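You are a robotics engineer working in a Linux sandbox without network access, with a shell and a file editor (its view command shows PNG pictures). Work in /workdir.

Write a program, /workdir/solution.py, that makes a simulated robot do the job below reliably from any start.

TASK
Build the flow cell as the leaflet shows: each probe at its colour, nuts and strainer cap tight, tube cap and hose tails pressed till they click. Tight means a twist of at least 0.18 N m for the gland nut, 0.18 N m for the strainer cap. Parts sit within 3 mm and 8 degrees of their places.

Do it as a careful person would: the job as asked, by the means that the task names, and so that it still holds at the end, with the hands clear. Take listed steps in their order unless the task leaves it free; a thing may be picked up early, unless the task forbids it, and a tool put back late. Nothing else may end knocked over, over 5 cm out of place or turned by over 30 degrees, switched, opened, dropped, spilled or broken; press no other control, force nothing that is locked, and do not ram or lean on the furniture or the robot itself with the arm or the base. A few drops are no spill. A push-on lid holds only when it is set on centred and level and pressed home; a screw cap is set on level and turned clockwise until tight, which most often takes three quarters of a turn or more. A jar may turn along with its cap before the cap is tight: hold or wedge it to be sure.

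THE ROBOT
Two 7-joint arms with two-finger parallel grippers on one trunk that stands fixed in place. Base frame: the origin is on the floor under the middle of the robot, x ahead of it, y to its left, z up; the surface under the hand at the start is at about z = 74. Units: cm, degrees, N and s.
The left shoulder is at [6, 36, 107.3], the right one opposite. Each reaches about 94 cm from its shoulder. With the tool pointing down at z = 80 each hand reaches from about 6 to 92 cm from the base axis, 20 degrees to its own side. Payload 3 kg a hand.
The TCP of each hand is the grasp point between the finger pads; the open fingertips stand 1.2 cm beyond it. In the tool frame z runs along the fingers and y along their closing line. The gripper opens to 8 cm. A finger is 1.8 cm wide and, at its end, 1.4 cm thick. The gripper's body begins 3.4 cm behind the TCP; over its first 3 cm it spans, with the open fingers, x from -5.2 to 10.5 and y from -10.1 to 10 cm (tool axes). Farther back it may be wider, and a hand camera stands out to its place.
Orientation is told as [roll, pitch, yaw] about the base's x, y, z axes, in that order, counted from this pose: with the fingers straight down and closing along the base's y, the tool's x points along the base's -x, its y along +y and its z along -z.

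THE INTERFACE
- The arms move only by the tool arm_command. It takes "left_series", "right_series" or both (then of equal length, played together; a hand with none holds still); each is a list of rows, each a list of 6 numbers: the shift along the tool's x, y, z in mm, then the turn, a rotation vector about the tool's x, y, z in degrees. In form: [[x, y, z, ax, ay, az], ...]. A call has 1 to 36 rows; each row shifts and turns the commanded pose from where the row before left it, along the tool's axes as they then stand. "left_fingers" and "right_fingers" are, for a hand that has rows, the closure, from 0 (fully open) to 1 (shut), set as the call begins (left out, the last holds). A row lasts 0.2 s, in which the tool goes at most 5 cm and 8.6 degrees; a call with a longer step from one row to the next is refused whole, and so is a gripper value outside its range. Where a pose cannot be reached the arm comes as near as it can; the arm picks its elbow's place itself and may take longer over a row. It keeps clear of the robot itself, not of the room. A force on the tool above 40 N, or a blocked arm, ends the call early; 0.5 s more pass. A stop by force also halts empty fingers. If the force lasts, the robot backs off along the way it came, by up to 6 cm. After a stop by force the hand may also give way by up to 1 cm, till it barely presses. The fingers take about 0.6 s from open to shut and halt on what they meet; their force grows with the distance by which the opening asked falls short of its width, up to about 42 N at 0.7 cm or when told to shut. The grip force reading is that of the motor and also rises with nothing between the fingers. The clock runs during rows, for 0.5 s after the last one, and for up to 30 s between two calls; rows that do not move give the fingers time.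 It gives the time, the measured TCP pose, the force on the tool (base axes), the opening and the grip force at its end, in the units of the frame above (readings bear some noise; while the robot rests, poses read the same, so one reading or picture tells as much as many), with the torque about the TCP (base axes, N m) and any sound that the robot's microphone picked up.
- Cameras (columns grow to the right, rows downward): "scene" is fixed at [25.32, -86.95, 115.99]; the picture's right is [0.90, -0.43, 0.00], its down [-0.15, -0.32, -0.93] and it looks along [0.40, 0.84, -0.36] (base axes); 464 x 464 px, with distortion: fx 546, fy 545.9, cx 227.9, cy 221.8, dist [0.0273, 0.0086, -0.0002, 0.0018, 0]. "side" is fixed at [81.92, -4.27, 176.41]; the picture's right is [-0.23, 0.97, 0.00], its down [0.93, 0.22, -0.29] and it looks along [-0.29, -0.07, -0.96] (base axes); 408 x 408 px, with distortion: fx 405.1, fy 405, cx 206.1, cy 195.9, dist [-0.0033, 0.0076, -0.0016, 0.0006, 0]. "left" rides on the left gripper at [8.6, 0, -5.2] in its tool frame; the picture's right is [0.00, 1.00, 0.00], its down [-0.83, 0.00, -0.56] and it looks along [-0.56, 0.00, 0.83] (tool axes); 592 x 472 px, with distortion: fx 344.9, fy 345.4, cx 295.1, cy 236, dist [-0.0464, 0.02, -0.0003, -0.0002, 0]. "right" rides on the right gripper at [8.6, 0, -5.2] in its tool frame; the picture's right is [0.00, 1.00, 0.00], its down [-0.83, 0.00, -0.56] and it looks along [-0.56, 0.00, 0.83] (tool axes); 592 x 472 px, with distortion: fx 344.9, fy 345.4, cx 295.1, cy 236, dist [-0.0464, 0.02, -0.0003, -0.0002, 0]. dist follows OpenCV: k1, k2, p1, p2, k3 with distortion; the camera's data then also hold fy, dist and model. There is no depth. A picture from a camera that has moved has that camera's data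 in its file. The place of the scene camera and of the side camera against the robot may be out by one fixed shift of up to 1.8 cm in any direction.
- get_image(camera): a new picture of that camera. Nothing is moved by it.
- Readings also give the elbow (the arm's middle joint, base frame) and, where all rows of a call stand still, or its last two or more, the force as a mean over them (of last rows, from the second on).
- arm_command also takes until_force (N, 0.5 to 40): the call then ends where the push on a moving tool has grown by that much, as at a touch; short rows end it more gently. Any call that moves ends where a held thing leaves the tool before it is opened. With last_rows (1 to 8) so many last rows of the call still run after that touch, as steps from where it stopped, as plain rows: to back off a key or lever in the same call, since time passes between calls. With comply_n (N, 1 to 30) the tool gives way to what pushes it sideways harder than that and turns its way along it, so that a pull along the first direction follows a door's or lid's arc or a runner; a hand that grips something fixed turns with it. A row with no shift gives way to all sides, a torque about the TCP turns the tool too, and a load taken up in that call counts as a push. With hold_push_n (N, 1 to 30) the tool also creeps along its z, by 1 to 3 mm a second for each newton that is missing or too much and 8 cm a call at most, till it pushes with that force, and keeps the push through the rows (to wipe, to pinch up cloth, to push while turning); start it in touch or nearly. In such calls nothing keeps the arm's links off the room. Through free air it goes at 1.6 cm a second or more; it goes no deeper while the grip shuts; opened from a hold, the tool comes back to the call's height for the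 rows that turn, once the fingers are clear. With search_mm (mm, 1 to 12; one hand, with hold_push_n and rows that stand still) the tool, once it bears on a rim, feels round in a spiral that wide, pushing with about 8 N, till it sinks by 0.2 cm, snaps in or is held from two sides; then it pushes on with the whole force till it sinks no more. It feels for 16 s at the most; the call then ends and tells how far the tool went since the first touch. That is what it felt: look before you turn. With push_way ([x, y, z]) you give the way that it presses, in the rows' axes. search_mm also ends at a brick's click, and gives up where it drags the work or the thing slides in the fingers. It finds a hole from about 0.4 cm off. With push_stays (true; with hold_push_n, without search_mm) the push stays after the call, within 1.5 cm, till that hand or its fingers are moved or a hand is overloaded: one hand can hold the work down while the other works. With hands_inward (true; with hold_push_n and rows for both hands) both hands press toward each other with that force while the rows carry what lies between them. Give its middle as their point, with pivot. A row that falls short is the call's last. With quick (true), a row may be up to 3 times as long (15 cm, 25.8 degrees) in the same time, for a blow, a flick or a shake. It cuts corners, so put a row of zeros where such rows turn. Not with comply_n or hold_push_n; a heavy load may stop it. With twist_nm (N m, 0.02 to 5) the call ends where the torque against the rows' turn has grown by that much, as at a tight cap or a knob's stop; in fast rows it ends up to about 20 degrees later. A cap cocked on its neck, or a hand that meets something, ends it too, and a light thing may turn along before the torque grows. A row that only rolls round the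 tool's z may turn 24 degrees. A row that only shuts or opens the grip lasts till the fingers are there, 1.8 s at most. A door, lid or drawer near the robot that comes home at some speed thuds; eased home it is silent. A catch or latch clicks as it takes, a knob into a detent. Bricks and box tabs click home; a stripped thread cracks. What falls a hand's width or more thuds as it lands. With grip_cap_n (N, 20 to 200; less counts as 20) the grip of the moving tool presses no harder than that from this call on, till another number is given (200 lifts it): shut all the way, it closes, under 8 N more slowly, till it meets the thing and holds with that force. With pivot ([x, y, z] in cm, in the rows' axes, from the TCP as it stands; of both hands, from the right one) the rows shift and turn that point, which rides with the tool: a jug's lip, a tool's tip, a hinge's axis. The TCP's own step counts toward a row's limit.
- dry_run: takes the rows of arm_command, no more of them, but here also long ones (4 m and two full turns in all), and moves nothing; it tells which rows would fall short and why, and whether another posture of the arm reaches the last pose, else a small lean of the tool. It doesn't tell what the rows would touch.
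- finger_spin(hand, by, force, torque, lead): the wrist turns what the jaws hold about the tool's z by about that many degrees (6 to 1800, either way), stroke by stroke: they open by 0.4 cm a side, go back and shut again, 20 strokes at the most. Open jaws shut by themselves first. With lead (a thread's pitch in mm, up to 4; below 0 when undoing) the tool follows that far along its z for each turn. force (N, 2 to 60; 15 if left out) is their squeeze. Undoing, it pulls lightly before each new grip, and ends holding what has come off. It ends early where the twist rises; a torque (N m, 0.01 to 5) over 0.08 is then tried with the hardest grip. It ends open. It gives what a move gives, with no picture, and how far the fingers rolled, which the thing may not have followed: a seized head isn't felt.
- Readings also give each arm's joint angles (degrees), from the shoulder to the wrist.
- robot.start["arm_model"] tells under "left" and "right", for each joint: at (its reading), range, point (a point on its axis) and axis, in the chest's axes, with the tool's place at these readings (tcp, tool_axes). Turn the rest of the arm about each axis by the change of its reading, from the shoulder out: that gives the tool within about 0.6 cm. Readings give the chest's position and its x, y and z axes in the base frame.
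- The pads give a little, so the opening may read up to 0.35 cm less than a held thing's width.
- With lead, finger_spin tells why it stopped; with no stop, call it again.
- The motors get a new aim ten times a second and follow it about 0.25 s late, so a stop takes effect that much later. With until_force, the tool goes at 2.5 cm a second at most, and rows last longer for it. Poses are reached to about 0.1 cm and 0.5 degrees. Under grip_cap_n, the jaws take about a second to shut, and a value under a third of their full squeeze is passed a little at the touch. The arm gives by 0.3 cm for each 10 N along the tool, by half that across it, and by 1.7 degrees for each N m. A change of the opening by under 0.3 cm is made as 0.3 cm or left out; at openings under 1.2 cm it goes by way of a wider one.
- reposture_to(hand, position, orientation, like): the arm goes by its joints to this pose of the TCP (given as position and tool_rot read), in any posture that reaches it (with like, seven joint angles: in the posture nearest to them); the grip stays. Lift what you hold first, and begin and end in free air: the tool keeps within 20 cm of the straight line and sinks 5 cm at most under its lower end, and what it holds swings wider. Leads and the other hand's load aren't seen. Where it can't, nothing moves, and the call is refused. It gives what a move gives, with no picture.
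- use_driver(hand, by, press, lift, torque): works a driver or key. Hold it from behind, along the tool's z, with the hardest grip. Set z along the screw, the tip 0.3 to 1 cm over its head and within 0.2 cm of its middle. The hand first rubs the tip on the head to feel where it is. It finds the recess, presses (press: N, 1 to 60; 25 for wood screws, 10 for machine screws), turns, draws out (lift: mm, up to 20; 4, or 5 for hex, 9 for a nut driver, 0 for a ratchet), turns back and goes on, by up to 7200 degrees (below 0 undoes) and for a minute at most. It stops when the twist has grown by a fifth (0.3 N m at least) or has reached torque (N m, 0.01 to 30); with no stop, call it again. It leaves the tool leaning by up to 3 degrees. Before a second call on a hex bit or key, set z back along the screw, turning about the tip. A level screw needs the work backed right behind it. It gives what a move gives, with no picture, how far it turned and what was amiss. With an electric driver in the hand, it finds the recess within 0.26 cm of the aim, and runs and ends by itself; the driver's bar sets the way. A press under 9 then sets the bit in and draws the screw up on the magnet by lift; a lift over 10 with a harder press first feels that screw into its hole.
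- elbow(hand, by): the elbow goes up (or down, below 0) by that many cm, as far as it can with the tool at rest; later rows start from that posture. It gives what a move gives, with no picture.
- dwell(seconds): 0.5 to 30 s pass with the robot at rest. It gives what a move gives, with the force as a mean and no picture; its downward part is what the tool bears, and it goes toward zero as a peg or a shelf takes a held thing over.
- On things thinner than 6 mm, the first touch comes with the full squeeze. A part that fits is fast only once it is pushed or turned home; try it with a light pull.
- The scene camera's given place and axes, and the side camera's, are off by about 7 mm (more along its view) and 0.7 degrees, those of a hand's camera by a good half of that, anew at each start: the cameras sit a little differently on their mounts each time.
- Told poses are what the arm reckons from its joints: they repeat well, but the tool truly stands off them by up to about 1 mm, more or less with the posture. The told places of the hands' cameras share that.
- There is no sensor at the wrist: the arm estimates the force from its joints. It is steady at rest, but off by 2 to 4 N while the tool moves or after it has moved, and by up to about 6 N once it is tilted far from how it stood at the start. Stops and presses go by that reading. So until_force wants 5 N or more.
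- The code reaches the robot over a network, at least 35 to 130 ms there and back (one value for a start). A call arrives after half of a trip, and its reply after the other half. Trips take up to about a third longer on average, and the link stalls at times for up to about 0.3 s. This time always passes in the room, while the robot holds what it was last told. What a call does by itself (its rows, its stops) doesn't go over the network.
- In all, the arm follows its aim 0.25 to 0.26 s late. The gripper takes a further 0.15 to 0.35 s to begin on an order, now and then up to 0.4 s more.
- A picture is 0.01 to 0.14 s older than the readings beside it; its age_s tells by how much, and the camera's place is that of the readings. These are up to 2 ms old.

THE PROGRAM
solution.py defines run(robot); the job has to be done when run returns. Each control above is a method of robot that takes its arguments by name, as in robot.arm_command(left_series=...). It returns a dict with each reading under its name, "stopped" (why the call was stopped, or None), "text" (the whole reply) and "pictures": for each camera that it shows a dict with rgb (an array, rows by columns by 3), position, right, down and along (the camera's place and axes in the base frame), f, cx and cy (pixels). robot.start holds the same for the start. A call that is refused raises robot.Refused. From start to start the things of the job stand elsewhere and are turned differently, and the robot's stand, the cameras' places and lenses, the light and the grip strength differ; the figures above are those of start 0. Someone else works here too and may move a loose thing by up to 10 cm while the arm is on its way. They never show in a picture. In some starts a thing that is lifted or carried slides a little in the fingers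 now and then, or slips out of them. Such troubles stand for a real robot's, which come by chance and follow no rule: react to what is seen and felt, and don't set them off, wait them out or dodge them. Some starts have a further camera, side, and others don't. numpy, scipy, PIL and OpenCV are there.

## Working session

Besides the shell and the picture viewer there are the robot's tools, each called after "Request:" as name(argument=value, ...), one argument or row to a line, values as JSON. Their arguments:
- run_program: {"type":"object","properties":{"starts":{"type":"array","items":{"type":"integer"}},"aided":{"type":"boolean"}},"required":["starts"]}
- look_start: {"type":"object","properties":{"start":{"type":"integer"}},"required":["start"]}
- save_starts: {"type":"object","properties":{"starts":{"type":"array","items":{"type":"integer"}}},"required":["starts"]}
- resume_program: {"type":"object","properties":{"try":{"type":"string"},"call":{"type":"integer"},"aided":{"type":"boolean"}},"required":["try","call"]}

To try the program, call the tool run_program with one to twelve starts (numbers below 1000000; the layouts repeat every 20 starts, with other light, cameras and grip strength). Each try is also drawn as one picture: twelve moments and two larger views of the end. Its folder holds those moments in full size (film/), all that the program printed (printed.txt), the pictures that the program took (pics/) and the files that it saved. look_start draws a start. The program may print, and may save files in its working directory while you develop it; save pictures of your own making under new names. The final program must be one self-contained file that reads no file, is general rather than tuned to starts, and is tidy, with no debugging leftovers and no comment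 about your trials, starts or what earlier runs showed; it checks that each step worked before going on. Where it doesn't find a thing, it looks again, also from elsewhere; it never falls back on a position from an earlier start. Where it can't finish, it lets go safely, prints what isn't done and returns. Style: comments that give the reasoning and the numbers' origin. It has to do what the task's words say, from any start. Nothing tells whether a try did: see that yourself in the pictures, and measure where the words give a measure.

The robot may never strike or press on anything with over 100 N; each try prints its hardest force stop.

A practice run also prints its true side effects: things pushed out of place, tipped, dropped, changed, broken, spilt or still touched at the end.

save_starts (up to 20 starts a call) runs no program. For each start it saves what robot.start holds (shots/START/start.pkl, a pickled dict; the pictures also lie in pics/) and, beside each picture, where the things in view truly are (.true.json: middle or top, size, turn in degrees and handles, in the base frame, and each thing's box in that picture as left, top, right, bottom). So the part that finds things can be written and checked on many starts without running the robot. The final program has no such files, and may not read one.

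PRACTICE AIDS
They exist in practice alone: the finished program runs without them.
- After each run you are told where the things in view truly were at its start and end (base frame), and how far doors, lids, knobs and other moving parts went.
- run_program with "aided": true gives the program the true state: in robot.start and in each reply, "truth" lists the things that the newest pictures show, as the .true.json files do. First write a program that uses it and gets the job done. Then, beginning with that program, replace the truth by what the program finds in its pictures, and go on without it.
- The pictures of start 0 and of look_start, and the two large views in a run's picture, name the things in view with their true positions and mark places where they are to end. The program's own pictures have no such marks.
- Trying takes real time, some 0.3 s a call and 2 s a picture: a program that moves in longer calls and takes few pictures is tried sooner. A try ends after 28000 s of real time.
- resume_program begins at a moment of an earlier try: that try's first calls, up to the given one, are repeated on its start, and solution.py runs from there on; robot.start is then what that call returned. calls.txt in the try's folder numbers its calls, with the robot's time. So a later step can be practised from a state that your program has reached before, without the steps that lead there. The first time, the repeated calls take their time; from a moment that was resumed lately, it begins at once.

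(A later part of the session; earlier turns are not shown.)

```bash
cd /workdir && ls -la src dev | head -100
```

```text
dev:
total 224
drwxr-xr-x  3 agent agent  4096 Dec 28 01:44 .
drwxr-xr-x 10 agent agent  4096 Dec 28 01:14 ..
drwxr-xr-x  2 agent agent  4096 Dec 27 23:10 __pycache__
-rw-r--r--  1 agent agent  1327 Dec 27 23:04 blk2.pkl
-rw-r--r--  1 agent agent 11253 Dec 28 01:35 cal.pkl
-rw-r--r--  1 agent agent  1461 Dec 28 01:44 cal7.pkl
-rw-r--r--  1 agent agent   416 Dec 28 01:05 data.py
-rw-r--r--  1 agent agent   702 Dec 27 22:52 e1.py
-rw-r--r--  1 agent agent  1231 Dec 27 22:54 e2.py
-rw-r--r--  1 agent agent  1058 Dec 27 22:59 e3.py
-rw-r--r--  1 agent agent  2001 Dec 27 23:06 e4.py
-rw-r--r--  1 agent agent  4141 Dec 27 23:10 e5.py
-rw-r--r--  1 agent agent  8847 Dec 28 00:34 e6.py
-rw-r--r--  1 agent agent  5564 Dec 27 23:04 fitblock.py
-rw-r--r--  1 agent agent  1758 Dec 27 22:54 lib0.py
-rw-r--r--  1 agent agent  2273 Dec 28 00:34 lib1.py
-rw-r--r--  1 agent agent  1400 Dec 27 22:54 mont.py
-rw-r--r--  1 agent agent 26521 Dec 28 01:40 parts20.pkl
-rw-r--r--  1 agent agent 26521 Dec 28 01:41 parts30.pkl
-rw-r--r--  1 agent agent  2162 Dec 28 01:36 prog.py
-rw-r--r--  1 agent agent   312 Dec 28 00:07 short.sh
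-rw-r--r--  1 agent agent   582 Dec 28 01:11 t1.py
-rw-r--r--  1 agent agent   669 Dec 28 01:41 t10.py
-rw-r--r--  1 agent agent  1665 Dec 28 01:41 t11.py
-rw-r--r--  1 agent agent   782 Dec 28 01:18 t2.py
-rw-r--r--  1 agent agent  1454 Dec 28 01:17 t3.py
-rw-r--r--  1 agent agent  1996 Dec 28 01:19 t4.py
-rw-r--r--  1 agent agent   835 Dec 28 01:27 t5.py
-rw-r--r--  1 agent agent   304 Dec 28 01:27 t6.py
-rw-r--r--  1 agent agent  1567 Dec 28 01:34 t7.py
-rw-r--r--  1 agent agent  1546 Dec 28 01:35 t8.py
-rw-r--r--  1 agent agent  1110 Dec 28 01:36 t9.py
-rw-r--r--  1 agent agent  5193 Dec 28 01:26 trays.pkl
-rw-r--r--  1 agent agent  2663 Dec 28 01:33 trays20.pkl
-rw-r--r--  1 agent agent  2663 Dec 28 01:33 trays30.pkl
-rwxr-xr-x  1 agent agent   183 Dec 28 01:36 two.sh
-rw-r--r--  1 agent agent   640 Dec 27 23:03 vis0.py

src:
total 56
drwxr-xr-x  2 agent agent  4096 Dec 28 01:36 .
drwxr-xr-x 10 agent agent  4096 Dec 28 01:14 ..
-rw-r--r--  1 agent agent  2274 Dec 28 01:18 10_head.py
-rw-r--r--  1 agent agent 15086 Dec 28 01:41 20_view.py
-rw-r--r--  1 agent agent  6258 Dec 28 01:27 30_bench.py
-rw-r--r--  1 agent agent 12334 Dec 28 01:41 40_parts.py
-rw-r--r--  1 agent agent  1535 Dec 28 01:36 50_map.py
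```

```bash
cd /workdir && cat src/10_head.py src/20_view.py
```

```text
"""Builds the flow cell in the order of its leaflet.

All lengths are cm. A pose is a 4 x 4 matrix. The hand cameras find the things
by fitting outlines of their known shapes to edges in the pictures; a height
map of the bench tells which grasps are free; touch finishes each insertion.
The sizes of the parts, the block and the hand were measured from pictures.
"""
from dataclasses import dataclass, field
from functools import lru_cache
from itertools import permutations

import cv2
import numpy as np
from scipy.spatial.transform import Rotation

TABLE = 74.0
X, Y, Z = np.eye(3)
SIDE = {"left": 1, "right": -1}
FINGERS_DOWN = np.diag([-1.0, 1.0, -1.0])


class Failed(Exception):
    """A step did not work; the message says what was seen or felt."""


# ---------------------------------------------------------------- geometry

def norm(v):
    return float(np.linalg.norm(v))


def unit(v):
    v = np.asarray(v, float)
    return v / np.maximum(np.linalg.norm(v, axis=-1, keepdims=True), 1e-9)


def turn(axis, degrees=1.0):
    return Rotation.from_rotvec(np.multiply(axis, degrees), degrees=True).as_matrix()


def frame(place=(0, 0, 0), axes=np.eye(3)):
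    pose = np.eye(4)
    pose[:3, :3], pose[:3, 3] = axes, place
    return pose


def flat(x, y, yaw, z=0.0):
    return frame((x, y, z), turn(Z, yaw))


def shifted(pose, by):
    return frame(pose[:3, 3] + by, pose[:3, :3])


def raised(pose, by):
    return shifted(pose, by * Z)


def inverse(pose):
    return frame(-pose[:3, :3].T @ pose[:3, 3], pose[:3, :3].T)


def moved(pose, points):
    return np.asarray(points, float) @ pose[:3, :3].T + pose[:3, 3]


def along(foot, axis):
    """The pose of a round part: its z runs from the foot up its axis."""
    axis = unit(axis)
    across = unit(np.cross(Z if abs(axis[2]) < 0.7 else Y, axis))
    return frame(foot, np.column_stack([across, np.cross(axis, across), axis]))


def angle_between(a, b):
    return float(np.degrees(np.arccos(np.clip(unit(a) @ unit(b), -1, 1))))


def wrapped(degrees):
    return (degrees + 180) % 360 - 180


def grid(*ranges):
    return np.stack(np.meshgrid(*ranges, indexing="ij"), -1).reshape(-1, len(ranges))


def spaced(low, high, step):
    return np.linspace(low, high, int(round((high - low) / step)) + 1)


# ------------------------------------------------------ pictures and edges

# An edge is looked for in a weighted sum of the channels, its "mark". The colours' weights
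# add up to zero, so they are blind to shadows and to grey things.
MARKS = {
    "light": np.ones(3) / 3, "dark": -np.ones(3) / 3, "either": np.ones(3) / 3,
    "orange": unit((0.79, -0.22, -0.57)), "red": unit((0.82, -0.41, -0.41)),
    "yellow": unit((0.55, 0.25, -0.80)), "brass": unit((0.63, 0.13, -0.76)),
    "green": unit((-0.62, 0.77, -0.15)), "blue": unit((-0.62, -0.15, 0.77)),
    "purple": unit((-0.09, -0.66, 0.75)), "cyan": unit((-0.78, 0.18, 0.60)),
}
# An edge that may be either lighter or darker is found by chance more often.
WORTH = {"either": 0.4}
# The usual strength of each colour, as a share of the brightness.
SATURATION = {"orange": 0.95, "red": 1.0, "yellow": 0.84, "brass": 0.66, "green": 0.54,
              "blue": 0.8, "purple": 0.5, "cyan": 0.12}
# The hand camera in the tool frame, as told; Arm.mount holds the true place.
TOLD_MOUNT = frame((8.656, 0, -5.237), np.array(
    [[0, 1, 0], [-0.82694, 0, -0.56230], [-0.56230, 0, 0.82694]]).T)
# Corners of a finger in the tool frame; y counts from the pad's face.
FINGER_HULL = np.array([(x, y, z) for x in (-1.0, 1.0) for y, z in (
    (0.0, 1.1), (1.45, 1.1), (0.0, -0.9), (1.2, -3.4), (3.0, -3.4))])


class View:
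    """One picture of a hand camera, with the lens and the colour cast taken out."""

    def __init__(self, picture, mount, gap):
        self.focal = np.array([picture["f"], picture["fy"]], np.float32)
        self.centre = np.array([picture["cx"], picture["cy"]], np.float32)
        lens = np.array([[picture["f"], 0, picture["cx"]],
                         [0, picture["fy"], picture["cy"]], [0, 0, 1]])
        self.size = picture["rgb"].shape[1::-1]
        maps = cv2.initUndistortRectifyMap(
            lens, np.array(picture["dist"]), None, lens, self.size, cv2.CV_32FC1)
        rgb = cv2.remap(picture["rgb"].astype(np.float32), *maps, cv2.INTER_CUBIC,
                        borderMode=cv2.BORDER_REPLICATE)
        # Most of any picture is grey bench, so its median colour is the cast.
        coarse = cv2.resize(rgb, None, fx=0.125, fy=0.125, interpolation=cv2.INTER_AREA) + 1
        coarse = coarse[coarse.mean(2) >= np.median(coarse.mean(2))]
        self.rgb = rgb / np.median(coarse / coarse.mean(1, keepdims=True), axis=0)
        self.soft = cv2.GaussianBlur(self.rgb, (0, 0), 0.7)
        self.light = cv2.GaussianBlur(self.rgb.mean(2), (0, 0), 3)
        self.grain = np.diff(self.soft[::7], axis=1).reshape(-1, 3)
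        axes = np.column_stack([picture["right"], picture["down"], picture["along"]])
        told = frame(picture["position"], Rotation.from_matrix(axes).as_matrix())
        self.tool, self.gap, self.slopes = told @ inverse(TOLD_MOUNT), gap, {}
        self.set_mount(mount)

    def set_mount(self, mount):
        self.mount, self.pose = mount, self.tool @ mount
        self.eye, self.to_camera = self.pose[:3, 3], inverse(self.pose)
        self.scale = 0.85 * self.focal[0] / max(self.eye[2] - TABLE, 10)   # pixels a cm, roughly
        self.free = np.zeros(self.size[::-1], np.uint8)
        self.free[4:-4, 4:-4] = 1
        for side in (1, -1):
            finger = (FINGER_HULL + Y * self.gap / 2) * (1, side, 1)
            self.paint(self.free, moved(self.tool, finger), 0)
        self.slopes.clear()

    def lens(self, in_camera):
        return in_camera[..., :2] / np.maximum(in_camera[..., 2:], 0.5) * self.focal + self.centre

    def project(self, points):
        return self.lens(moved(self.to_camera, points))

    def paint(self, image, corners, value):
        """Fills the picture of a convex body, as far as it is before the camera."""
        hull = cv2.convexHull(np.clip(self.project(corners), -2e4, 2e4).astype(np.int32))
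        cv2.fillConvexPoly(image, hull, value)

    def at_height(self, pixel, z):
        ray = self.pose[:3, :3] @ np.append((pixel - self.centre) / self.focal, 1)
        return self.eye + ray * (z - self.eye[2]) / min(ray[2], -0.05)

    @staticmethod
    def sample(image, pixels, how=cv2.INTER_LINEAR):
        flat_pixels = np.float32(pixels).reshape(-1, pixels.shape[-2], 2)
        values = cv2.remap(image, flat_pixels, None, how)
        return values.reshape(pixels.shape[:-1] + image.shape[2:])

    def sees(self, points):
        return self.sample(self.free, self.project(points), cv2.INTER_NEAREST) > 0

    def colour(self, points):
        """The median colour at those of the points that are in view, or None."""
        points = points[self.sees(points)]
        if len(points) < 3:
            return None
        return np.median(self.sample(self.soft, self.project(points)), axis=0)

    def faint(self, mark, light):
        """The slope (levels a pixel) from which an edge counts: above shading and grain."""
        return 0.03 * SATURATION.get(mark, 1) * light + 1.5 * np.median(abs(self.grain @ MARKS[mark]))

    def slope(self, mark, blur):
        """The mark's gradient, squashed so that every clear edge has length 1, and the mask."""
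        if (mark, blur) not in self.slopes:
            image = cv2.GaussianBlur(self.rgb @ np.float32(MARKS[mark]), (0, 0), blur)
            slope = np.dstack(np.gradient(image)[::-1])
            size = np.sqrt((slope ** 2).sum(2) + self.faint(mark, self.light) ** 2)
            self.slopes[mark, blur] = np.float32(np.dstack([slope * (self.free / size)[..., None], self.free]))
        return self.slopes[mark, blur]

    def nearest_edges(self, pixels, normals, mark, span):
        """Offset along each normal to the best edge within span pixels, and its clearness."""
        steps = np.arange(-span - 1, span + 1.01, 0.5)
        line = pixels[:, None] + steps[:, None] * normals[:, None]
        aside = (normals[:, ::-1] * (1, -1))[:, None]
        profile = sum(self.sample(self.soft, line + k * aside) for k in (-1, 0, 1)) @ MARKS[mark] / 3
        rise, steps = profile[:, 2:] - profile[:, :-2], steps[1:-1]
        if mark == "either":
            rise = abs(rise)
        before, here, after = rise[:, :-2], rise[:, 1:-1], rise[:, 2:]
        faint = self.faint(mark, self.sample(self.light, pixels))[:, None] + 0.01
        clear = np.where((here > before) & (here >= after) & (here > 0),
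                         here ** 2 / (here ** 2 + faint ** 2), 0)
        pick = np.arange(len(pixels)), np.argmax(
            clear * np.sqrt(abs(here)) * np.exp(-0.5 * (steps[1:-1] / span) ** 2), axis=1)
        bend = np.minimum(before[pick] - 2 * here[pick] + after[pick], -1e-6)
        offset = steps[1:-1][pick[1]] + np.clip(0.25 * (before - after)[pick] / bend, -0.5, 0.5)
        return offset, clear[pick]


# An outline is a function of the eye's place in a thing's own frame. It gives a list of
# (mark, points, normals); each normal stands on the plane through the eye and the edge
# and points to the side where the mark is higher.

def edge_normals(eye, points, tangents, brighter):
    normals = unit(np.cross(tangents, points - eye))
    return normals * np.where((normals * brighter).sum(1) < 0, -1, 1)[:, None]


def straight(start, end, brighter, step=0.5):
    """Points, tangents and bright sides along a line, short of its corners."""
    start, end = np.array(start, float), np.array(end, float)
    count = max(2, int(norm(end - start) / step))
    points = start + (np.arange(count) + 1)[:, None] / (count + 1) * (end - start)
    return points, np.tile(end - start, (count, 1)), np.tile(np.array(brighter, float), (count, 1))


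def rectangle(centre, half_x, half_y, inside, step=0.5):
    """The sides of a level rectangle; inside is 1 for a bright one and -1 for a dark one."""
    sides = []
    for out, run in ((half_x * X, half_y * Y), (half_y * Y, half_x * X)):
        sides += [straight(centre + k * out - run, centre + k * out + run, -k * inside * out, step)
                  for k in (1, -1)]
    return sides


def ring(centre, radius, inside, step=0.25):
    angles = np.linspace(0, 2 * np.pi, max(12, int(2 * np.pi * radius / step)), endpoint=False)
    out = np.column_stack([np.cos(angles), np.sin(angles), 0 * angles])
    return centre + radius * out, np.cross(Z, out), -inside * out


def joined(pieces):
    return tuple(np.vstack(part) for part in zip(*pieces))


def box_entry(eye, points, low, high):
    """How far toward each point (1 = there) the sight line enters the box; inf if never."""
    way = np.where(abs(points - eye) < 1e-9, 1e-9, points - eye)
    a, b = (np.array(low) - eye) / way, (np.array(high) - eye) / way
    entry, leave = np.minimum(a, b).max(1), np.maximum(a, b).min(1)
    return np.where(entry < leave, entry, np.inf)


def drum_entry(eye, points, low, high, radius):
    """The same for a cylinder round the z axis."""
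    way = np.where(abs(points - eye) < 1e-9, 1e-9, points - eye)
    square = (way[:, :2] ** 2).sum(1)
    middle = -(way[:, :2] @ eye[:2]) / square
    half = middle ** 2 - (eye[:2] @ eye[:2] - radius ** 2) / square
    root = np.sqrt(np.maximum(half, 0))
    a, b = (low - eye[2]) / way[:, 2], (high - eye[2]) / way[:, 2]
    entry = np.maximum(middle - root, np.minimum(a, b))
    leave = np.minimum(middle + root, np.maximum(a, b))
    return np.where((entry < leave) & (leave > 0), entry, np.inf)


def traced(outline, in_camera):
    """An outline as the camera has it: (mark, points, normals in the picture)."""
    return [(mark, points, unit((normals @ in_camera[:3, :3].T)[:, :2]))
            for mark, points, normals in outline(inverse(in_camera)[:3, 3]) if len(points)]


def sweep(views, outline, pose, shifts, blur):
    """Edge agreement of a thing at each of the shifts from its pose; blur is in cm."""
    score = np.zeros(len(shifts))
    for view in views:
        in_camera = view.to_camera @ pose
        width = np.clip(round(2 * blur * view.focal[0] / norm(view.eye - (*pose[:2, 3], max(pose[2, 3], TABLE)))) / 2, 1.5, 5)
        steps = np.float32(shifts @ view.pose[:3, :3])[:, None]
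        for mark, points, normals in traced(outline, in_camera):
            pixels = view.lens(np.float32(moved(in_camera, points)) + steps)
            slope = view.sample(view.slope(mark, width), pixels, cv2.INTER_NEAREST)
            agree = np.einsum("ijk,jk->ij", slope[..., :2], np.float32(normals))
            # A point in view that finds no edge counts against the place.
            agree = abs(agree) - 0.15 * slope[..., 2] if mark == "either" else agree
            score += WORTH.get(mark, 1.0) * (agree - 0.2 * slope[..., 2]).sum(1)
    return score


@dataclass
class Fit:
    values: np.ndarray
    found: float      # edge points that lie on an edge of the picture
    seen: float       # edge points that should

    @property
    def share(self):
        return self.found / max(self.seen, 1)

    @property
    def evidence(self):
        """Found points speak for a pose, missing ones against it."""
        return self.found - 0.4 * self.seen


def fit_edges(sights, start, leeway, spans):
    """Gauss-Newton fit of outlines to edges, searching less widely in each round.

    A sight is (view, outline, pose in the camera as a function of the values, masked);
    leeway is how far each value is expected to be from its start. Two more unknowns take
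    up the pixels by which blur makes bright areas grow and coloured ones shrink.
    """
    count = len(start)
    start, leeway = np.append(start, (0.0, -0.3)), np.append(leeway, (0.2, 0.2))
    values = start.copy()
    for span in spans:
        slopes, offsets, clears, worths = [], [], [], []
        for view, outline, pose_of, masked in sights:
            poses = [pose_of(values[:count] + nudge) for nudge in (0, *1e-3 * np.eye(count))]
            for mark, points, normals in traced(outline, poses[0]):
                pixels = view.lens(np.array([moved(pose, points) for pose in poses]))
                keep = view.sample(view.free, pixels[0], cv2.INTER_NEAREST) >= masked
                if not keep.any():
                    continue
                pixels, normals = pixels[:, keep], normals[keep]
                grow = np.array({"light": (1, 0), "dark": (-1, 0), "either": (0, 0)}.get(mark, (0, 1)))
                offset, clear = view.nearest_edges(
                    pixels[0] - (grow @ values[count:]) * normals, normals, mark, span)
                slope = ((pixels[1:] - pixels[0]) * normals).sum(2).T / 1e-3
                slopes.append(np.column_stack([slope, np.tile(-grow, (len(slope), 1))]))
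                offsets.append(offset)
                clears.append(clear)
                worths.append(np.full(len(clear), WORTH.get(mark, 1.0)))
        if not slopes:
            return Fit(values[:count], 0, 0)
        slope, offset, worth = np.vstack(slopes), np.hstack(offsets), np.hstack(worths)
        clear = worth * np.hstack(clears)
        step, scatter = 0 * values, max(0.5, span / 4)
        for _ in range(5):
            # Cauchy weights; neighbouring points err alike, so four count as one.
            weight = clear / (scatter ** 2 + (offset - slope @ step) ** 2) / 4
            step = np.linalg.solve(slope.T * weight @ slope + np.diag(leeway ** -2.0),
                                   slope.T @ (weight * offset) + (start - values) / leeway ** 2)
        values += step
    return Fit(values[:count], float(clear @ np.exp(-0.5 * (offset - slope @ step) ** 2)), worth.sum())


def fit_pose(views, outline, pose_of, start, leeway, spans):
    """Fits a thing whose pose in the base frame is a function of the values."""
    return fit_edges([(view, outline, lambda v, c=view.to_camera: c @ pose_of(v), True)
                      for view in views], start, leeway, spans)


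def peaks(scores, places, count, apart):
    """Indices of the best scores whose places lie apart."""
    scores, picked = np.array(scores), []
    while len(picked) < count and np.isfinite(scores.max()):
        picked.append(scores.argmax())
        scores[np.linalg.norm(places - places[picked[-1]], axis=1) < apart] = -np.inf
    return picked


def search_bench(views, outline, xs, ys, yaws):
    """The fit (x, y, yaw) of an outline somewhere within these bounds.

    A coarse pass over the whole range gives a few likely places; each is then tried finely.
    """
    def likely(xs, ys, yaws, blur, count):
        middle = np.array([np.mean(xs), np.mean(ys), 0])
        places = grid(xs, ys, [0])
        scores = np.array([sweep(views, outline, flat(*middle[:2], yaw), places - middle, blur)
                           for yaw in yaws])
        return [(*places[k, :2], yaws[scores[:, k].argmax()]) for k in peaks(scores.max(0), places, count, 2)]

    near = spaced(-1.8, 1.8, 0.15)
    fine = [likely(x + near, y + near, yaw + spaced(-3, 3, 1), 0.14, 1)[0]
            for x, y, yaw in likely(spaced(*xs, 0.6), spaced(*ys, 0.6), spaced(*yaws, 3), 0.33, 6)]
    return max((fit_pose(views, outline, lambda v: flat(*v), place, (0.5, 0.5, 2), (4, 3, 2))
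                for place in fine), key=lambda fit: fit.evidence)
```

```bash
cd /workdir && cat src/30_bench.py src/50_map.py
```

```text
# ------------------------------------------------- block, trays and leaflet

# The block's frame: x runs toward the OUT end, z is the base frame's.
PLATE = np.array([14.48, 5.98, 75.48])
BAR = (-14.1, -1.4, PLATE[2]), (14.1, 3.4, 78.5)
# Middle of each opening's rim, its bore's radius and its outer radius.
PORTS = {
    "strainer": ((-12, 1, 79.6), 0.95, 1.35), "sight": ((12, 1, 78.78), 1.05, 1.35),
    0: ((-6, 1, 79.8), 0.89, 1.25), 1: ((0, 1, 79.8), 0.89, 1.25), 2: ((6, 1, 79.8), 0.89, 1.25),
    "in": ((-12, -4, 77.2), 0.53, 0.98), "out": ((12, -4, 77.2), 0.53, 0.98),
}
LABELS = [np.array([x, -0.855, 78.5]) for x in (-6, 0, 6)]


@lru_cache(None)
def block_edges(step):
    """Edges of the block, and for each the way in which its face falls off, if any."""
    bar = joined(rectangle(np.array([0, 1, 78.5]), 14.1, 2.4, 1, step))
    plate = joined(rectangle(PLATE[2] * Z, *PLATE[:2], -1, step))
    marks = [side for label in LABELS for side in rectangle(label, 1.795, 0.445, -1, step)]
    for x in (-8.8, 8.8):
        marks += rectangle(np.array([x, -4, PLATE[2]]), 1.205, 0.555, 1, step)
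    marks = joined(marks + [ring(centre, bore, -1, step / 2) for centre, bore, _ in PORTS.values()])
    return (*joined([bar, plate, marks]), np.vstack([-bar[2], plate[2], 0 * marks[2]]))


def block_outline(eye, step=0.5, posts=()):
    """posts are (x, y, top, radius) of fitted parts, which hide what is behind them."""
    points, tangents, brighter, falls = block_edges(step)
    # An edge above a wall that faces the eye has too little contrast.
    keep = ((eye - points) * falls).sum(1) <= 0
    keep &= box_entry(eye, points, *BAR) > 0.995
    for x, y, top, radius in [*posts, *((*centre, outer) for centre, _, outer in PORTS.values())]:
        keep &= drum_entry(eye - (x, y, 0), points - (x, y, 0), TABLE, top, radius) > 0.995
    return [("light", points[keep], edge_normals(eye, points, tangents, brighter)[keep])]


def find_block(views):
    """(x, y, yaw) of the block, anywhere on the bench between the trays."""
    return search_bench(views, lambda eye: block_outline(eye, 1.5), (46, 78), (-26, 26), (-180, 177))


def label_colours(views, block):
    """The colour of the label at each of the three probe ports."""
    names = ("blue", "yellow", "red")
    votes = np.zeros((3, 3))
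    for view in views:
        for port, label in enumerate(LABELS):
            colour = view.colour(moved(block, label + grid(spaced(-1.6, 1.6, 0.2), (-0.3, 0.3), [0])))
            if colour is not None:
                votes[port] += [MARKS[name] @ colour / colour.mean() for name in names]
    order = max(permutations(range(3)), key=lambda order: votes[range(3), order].sum())
    return [names[k] for k in order]


def pad_outline(eye, gap):
    """The borders of the black finger pads, in the tool frame."""
    pieces = []
    for side in (1, -1):
        inner, face, heel = (side * (gap / 2 + y) for y in (0.2, 0.94, 0.8))
        pieces += [straight((0.92, face, -0.55), (0.92, face, 0.87), side * Y, 0.1),
                   straight((0.92, inner, 0.92), (0.92, face, 0.92), Z, 0.1),
                   straight((-0.65, heel, -0.65), (0.82, heel, -0.65), side * Y, 0.1),
                   straight((-0.75, inner, -0.65), (-0.75, heel, -0.65), -X, 0.1)]
    points, tangents, brighter = joined(pieces)
    return [("light", points, edge_normals(eye, points, tangents, brighter))]


def calibrate(views, block):
    """The camera's true mount, and the fit of the block (x, y, yaw, z) that goes with it.

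    Seen from several sides the block fixes the mount's tilt and its place across the tool;
    the finger pads tie the camera to the very fingers that will hold the parts. The mount
    is off by millimetres, which is up to 25 pixels at the pads: hence the wide first rounds.
    """
    def mount(v):
        return TOLD_MOUNT @ frame(v[4:7], turn(v[7:10]))

    blocks = [(view, block_outline, lambda v, t=view.tool: inverse(t @ mount(v)) @ flat(*v[:4]), True)
              for view in views]
    pads = [(view, lambda eye, gap=view.gap: pad_outline(eye, gap), lambda v: inverse(mount(v)), False)
            for view in views]
    leeway = [2, 2, 3, 0.1, 0.5, 0.5, 0.5, 0.7, 0.7, 0.7]
    fit = fit_edges(blocks, [*block, 0, 0, 0, 0, 0, 0, 0], leeway, (14, 12, 10, 8, 6, 4, 3))
    fit = fit_edges(blocks + pads, fit.values, leeway, (12, 9, 6, 4, 3, 2, 2))
    return mount(fit.values), fit


# A tray's frame lies in its middle; holders are (x, y, top, bore, outer radius).
TRAY = np.array([10.25, 11.75, 75.1])
TRAY_FLOOR = 74.5
HOLDERS = {
    "left": [(6.6, y, 76.4, 0.7, 1.0) for y in (-7, 0, 7)],
    "right": [(6.6, 0, 76.0, 1.08, 1.35), (-6.6, 7, 75.5, 0.55, 0.85),
              (-6.6, 0, 75.5, 0.55, 0.85), (-6.6, -7, 74.9, 0.63, 0.9)],
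}


def tray_outline(eye, side):
    """The dark tray against the table: the foot of its near walls, the rim of its far ones."""
    points, tangents, brighter = joined(rectangle(0 * Z, *TRAY[:2], -1, 1.0))
    points[:, 2] = np.where(((eye - points) * brighter).sum(1) > 0, TABLE + 0.2, TRAY[2] - 0.1)
    rings = [ring((x, y, top), bore, -1) for x, y, top, bore, _ in HOLDERS[side] if x < 0]
    points, tangents, brighter = joined([(points, tangents, brighter), *rings])
    return [("light", points, edge_normals(eye, points, tangents, brighter))]


def find_tray(views, side):
    return search_bench(views, lambda eye: tray_outline(eye, side), (48, 76),
                        sorted(SIDE[side] * np.array([10, 55])), (-30, 30))


# The leaflet leans back; its frame lies in the middle of its lower edge, x away from the robot.
LEAFLET_HALF = 21.0
LEAFLET_UP = 29.7 * np.array([np.cos(np.radians(60)), 0, np.sin(np.radians(60))])
LEAFLET = np.array([(0, k * LEAFLET_HALF, TABLE + 0.55) + up * LEAFLET_UP for k in (1, -1) for up in (0, 1)])


def leaflet_outline(eye):
    left, left_top, right, right_top = LEAFLET
    points, tangents, brighter = joined([
        straight(left, right, LEAFLET_UP, 1.0), straight(left, left_top, -Y, 1.0),
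        straight(right, right_top, Y, 1.0)])
    return [("light", points, edge_normals(eye, points, tangents, brighter))]


def find_leaflet(views):
    return search_bench(views, leaflet_outline, (70, 94), (-26, 26), (-24, 24))


# ------------------------------------------------------- what is on the bench

def corners(low, high):
    return grid(*zip(low, high)).astype(float)


@dataclass
class Bench:
    block: np.ndarray = None
    leaflet: np.ndarray = None
    trays: dict = field(default_factory=dict)
    loose: list = field(default_factory=list)
    fitted: list = field(default_factory=list)

    @staticmethod
    def covers(point):
        return 36 < point[0] < 92 and abs(point[1]) < 72

    def floor_at(self, point):
        """The height of whatever a part would rest on here."""
        x, y, _ = moved(inverse(self.block), point)
        if abs(x) < PLATE[0] and abs(y) < PLATE[1]:
            return BAR[1][2] if BAR[0][1] < y < BAR[1][1] else PLATE[2]
        on_tray = any((abs(moved(inverse(tray), point)[:2]) < TRAY[:2]).all() for tray in self.trays.values())
        return TRAY_FLOOR if on_tray else TABLE

    def open_area(self, view, on_block=False):
        """Where a picture can show a loose part: the leaflet and the labels have parts' colours."""
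        area = view.free.copy()
        behind = LEAFLET[[1, 3]] * (1, 1, 0) + TABLE * Z
        view.paint(area, moved(self.leaflet, np.vstack([LEAFLET, behind])), 0)
        if not on_block:
            view.paint(area, moved(self.block, corners((*-PLATE[:2], TABLE), PLATE)), 0)
            view.paint(area, moved(self.block, corners(BAR[0], (*BAR[1][:2], 79.8))), 0)
        for part in self.fitted:
            view.paint(area, part.skin(None, 0.2), 0)
        return area
```

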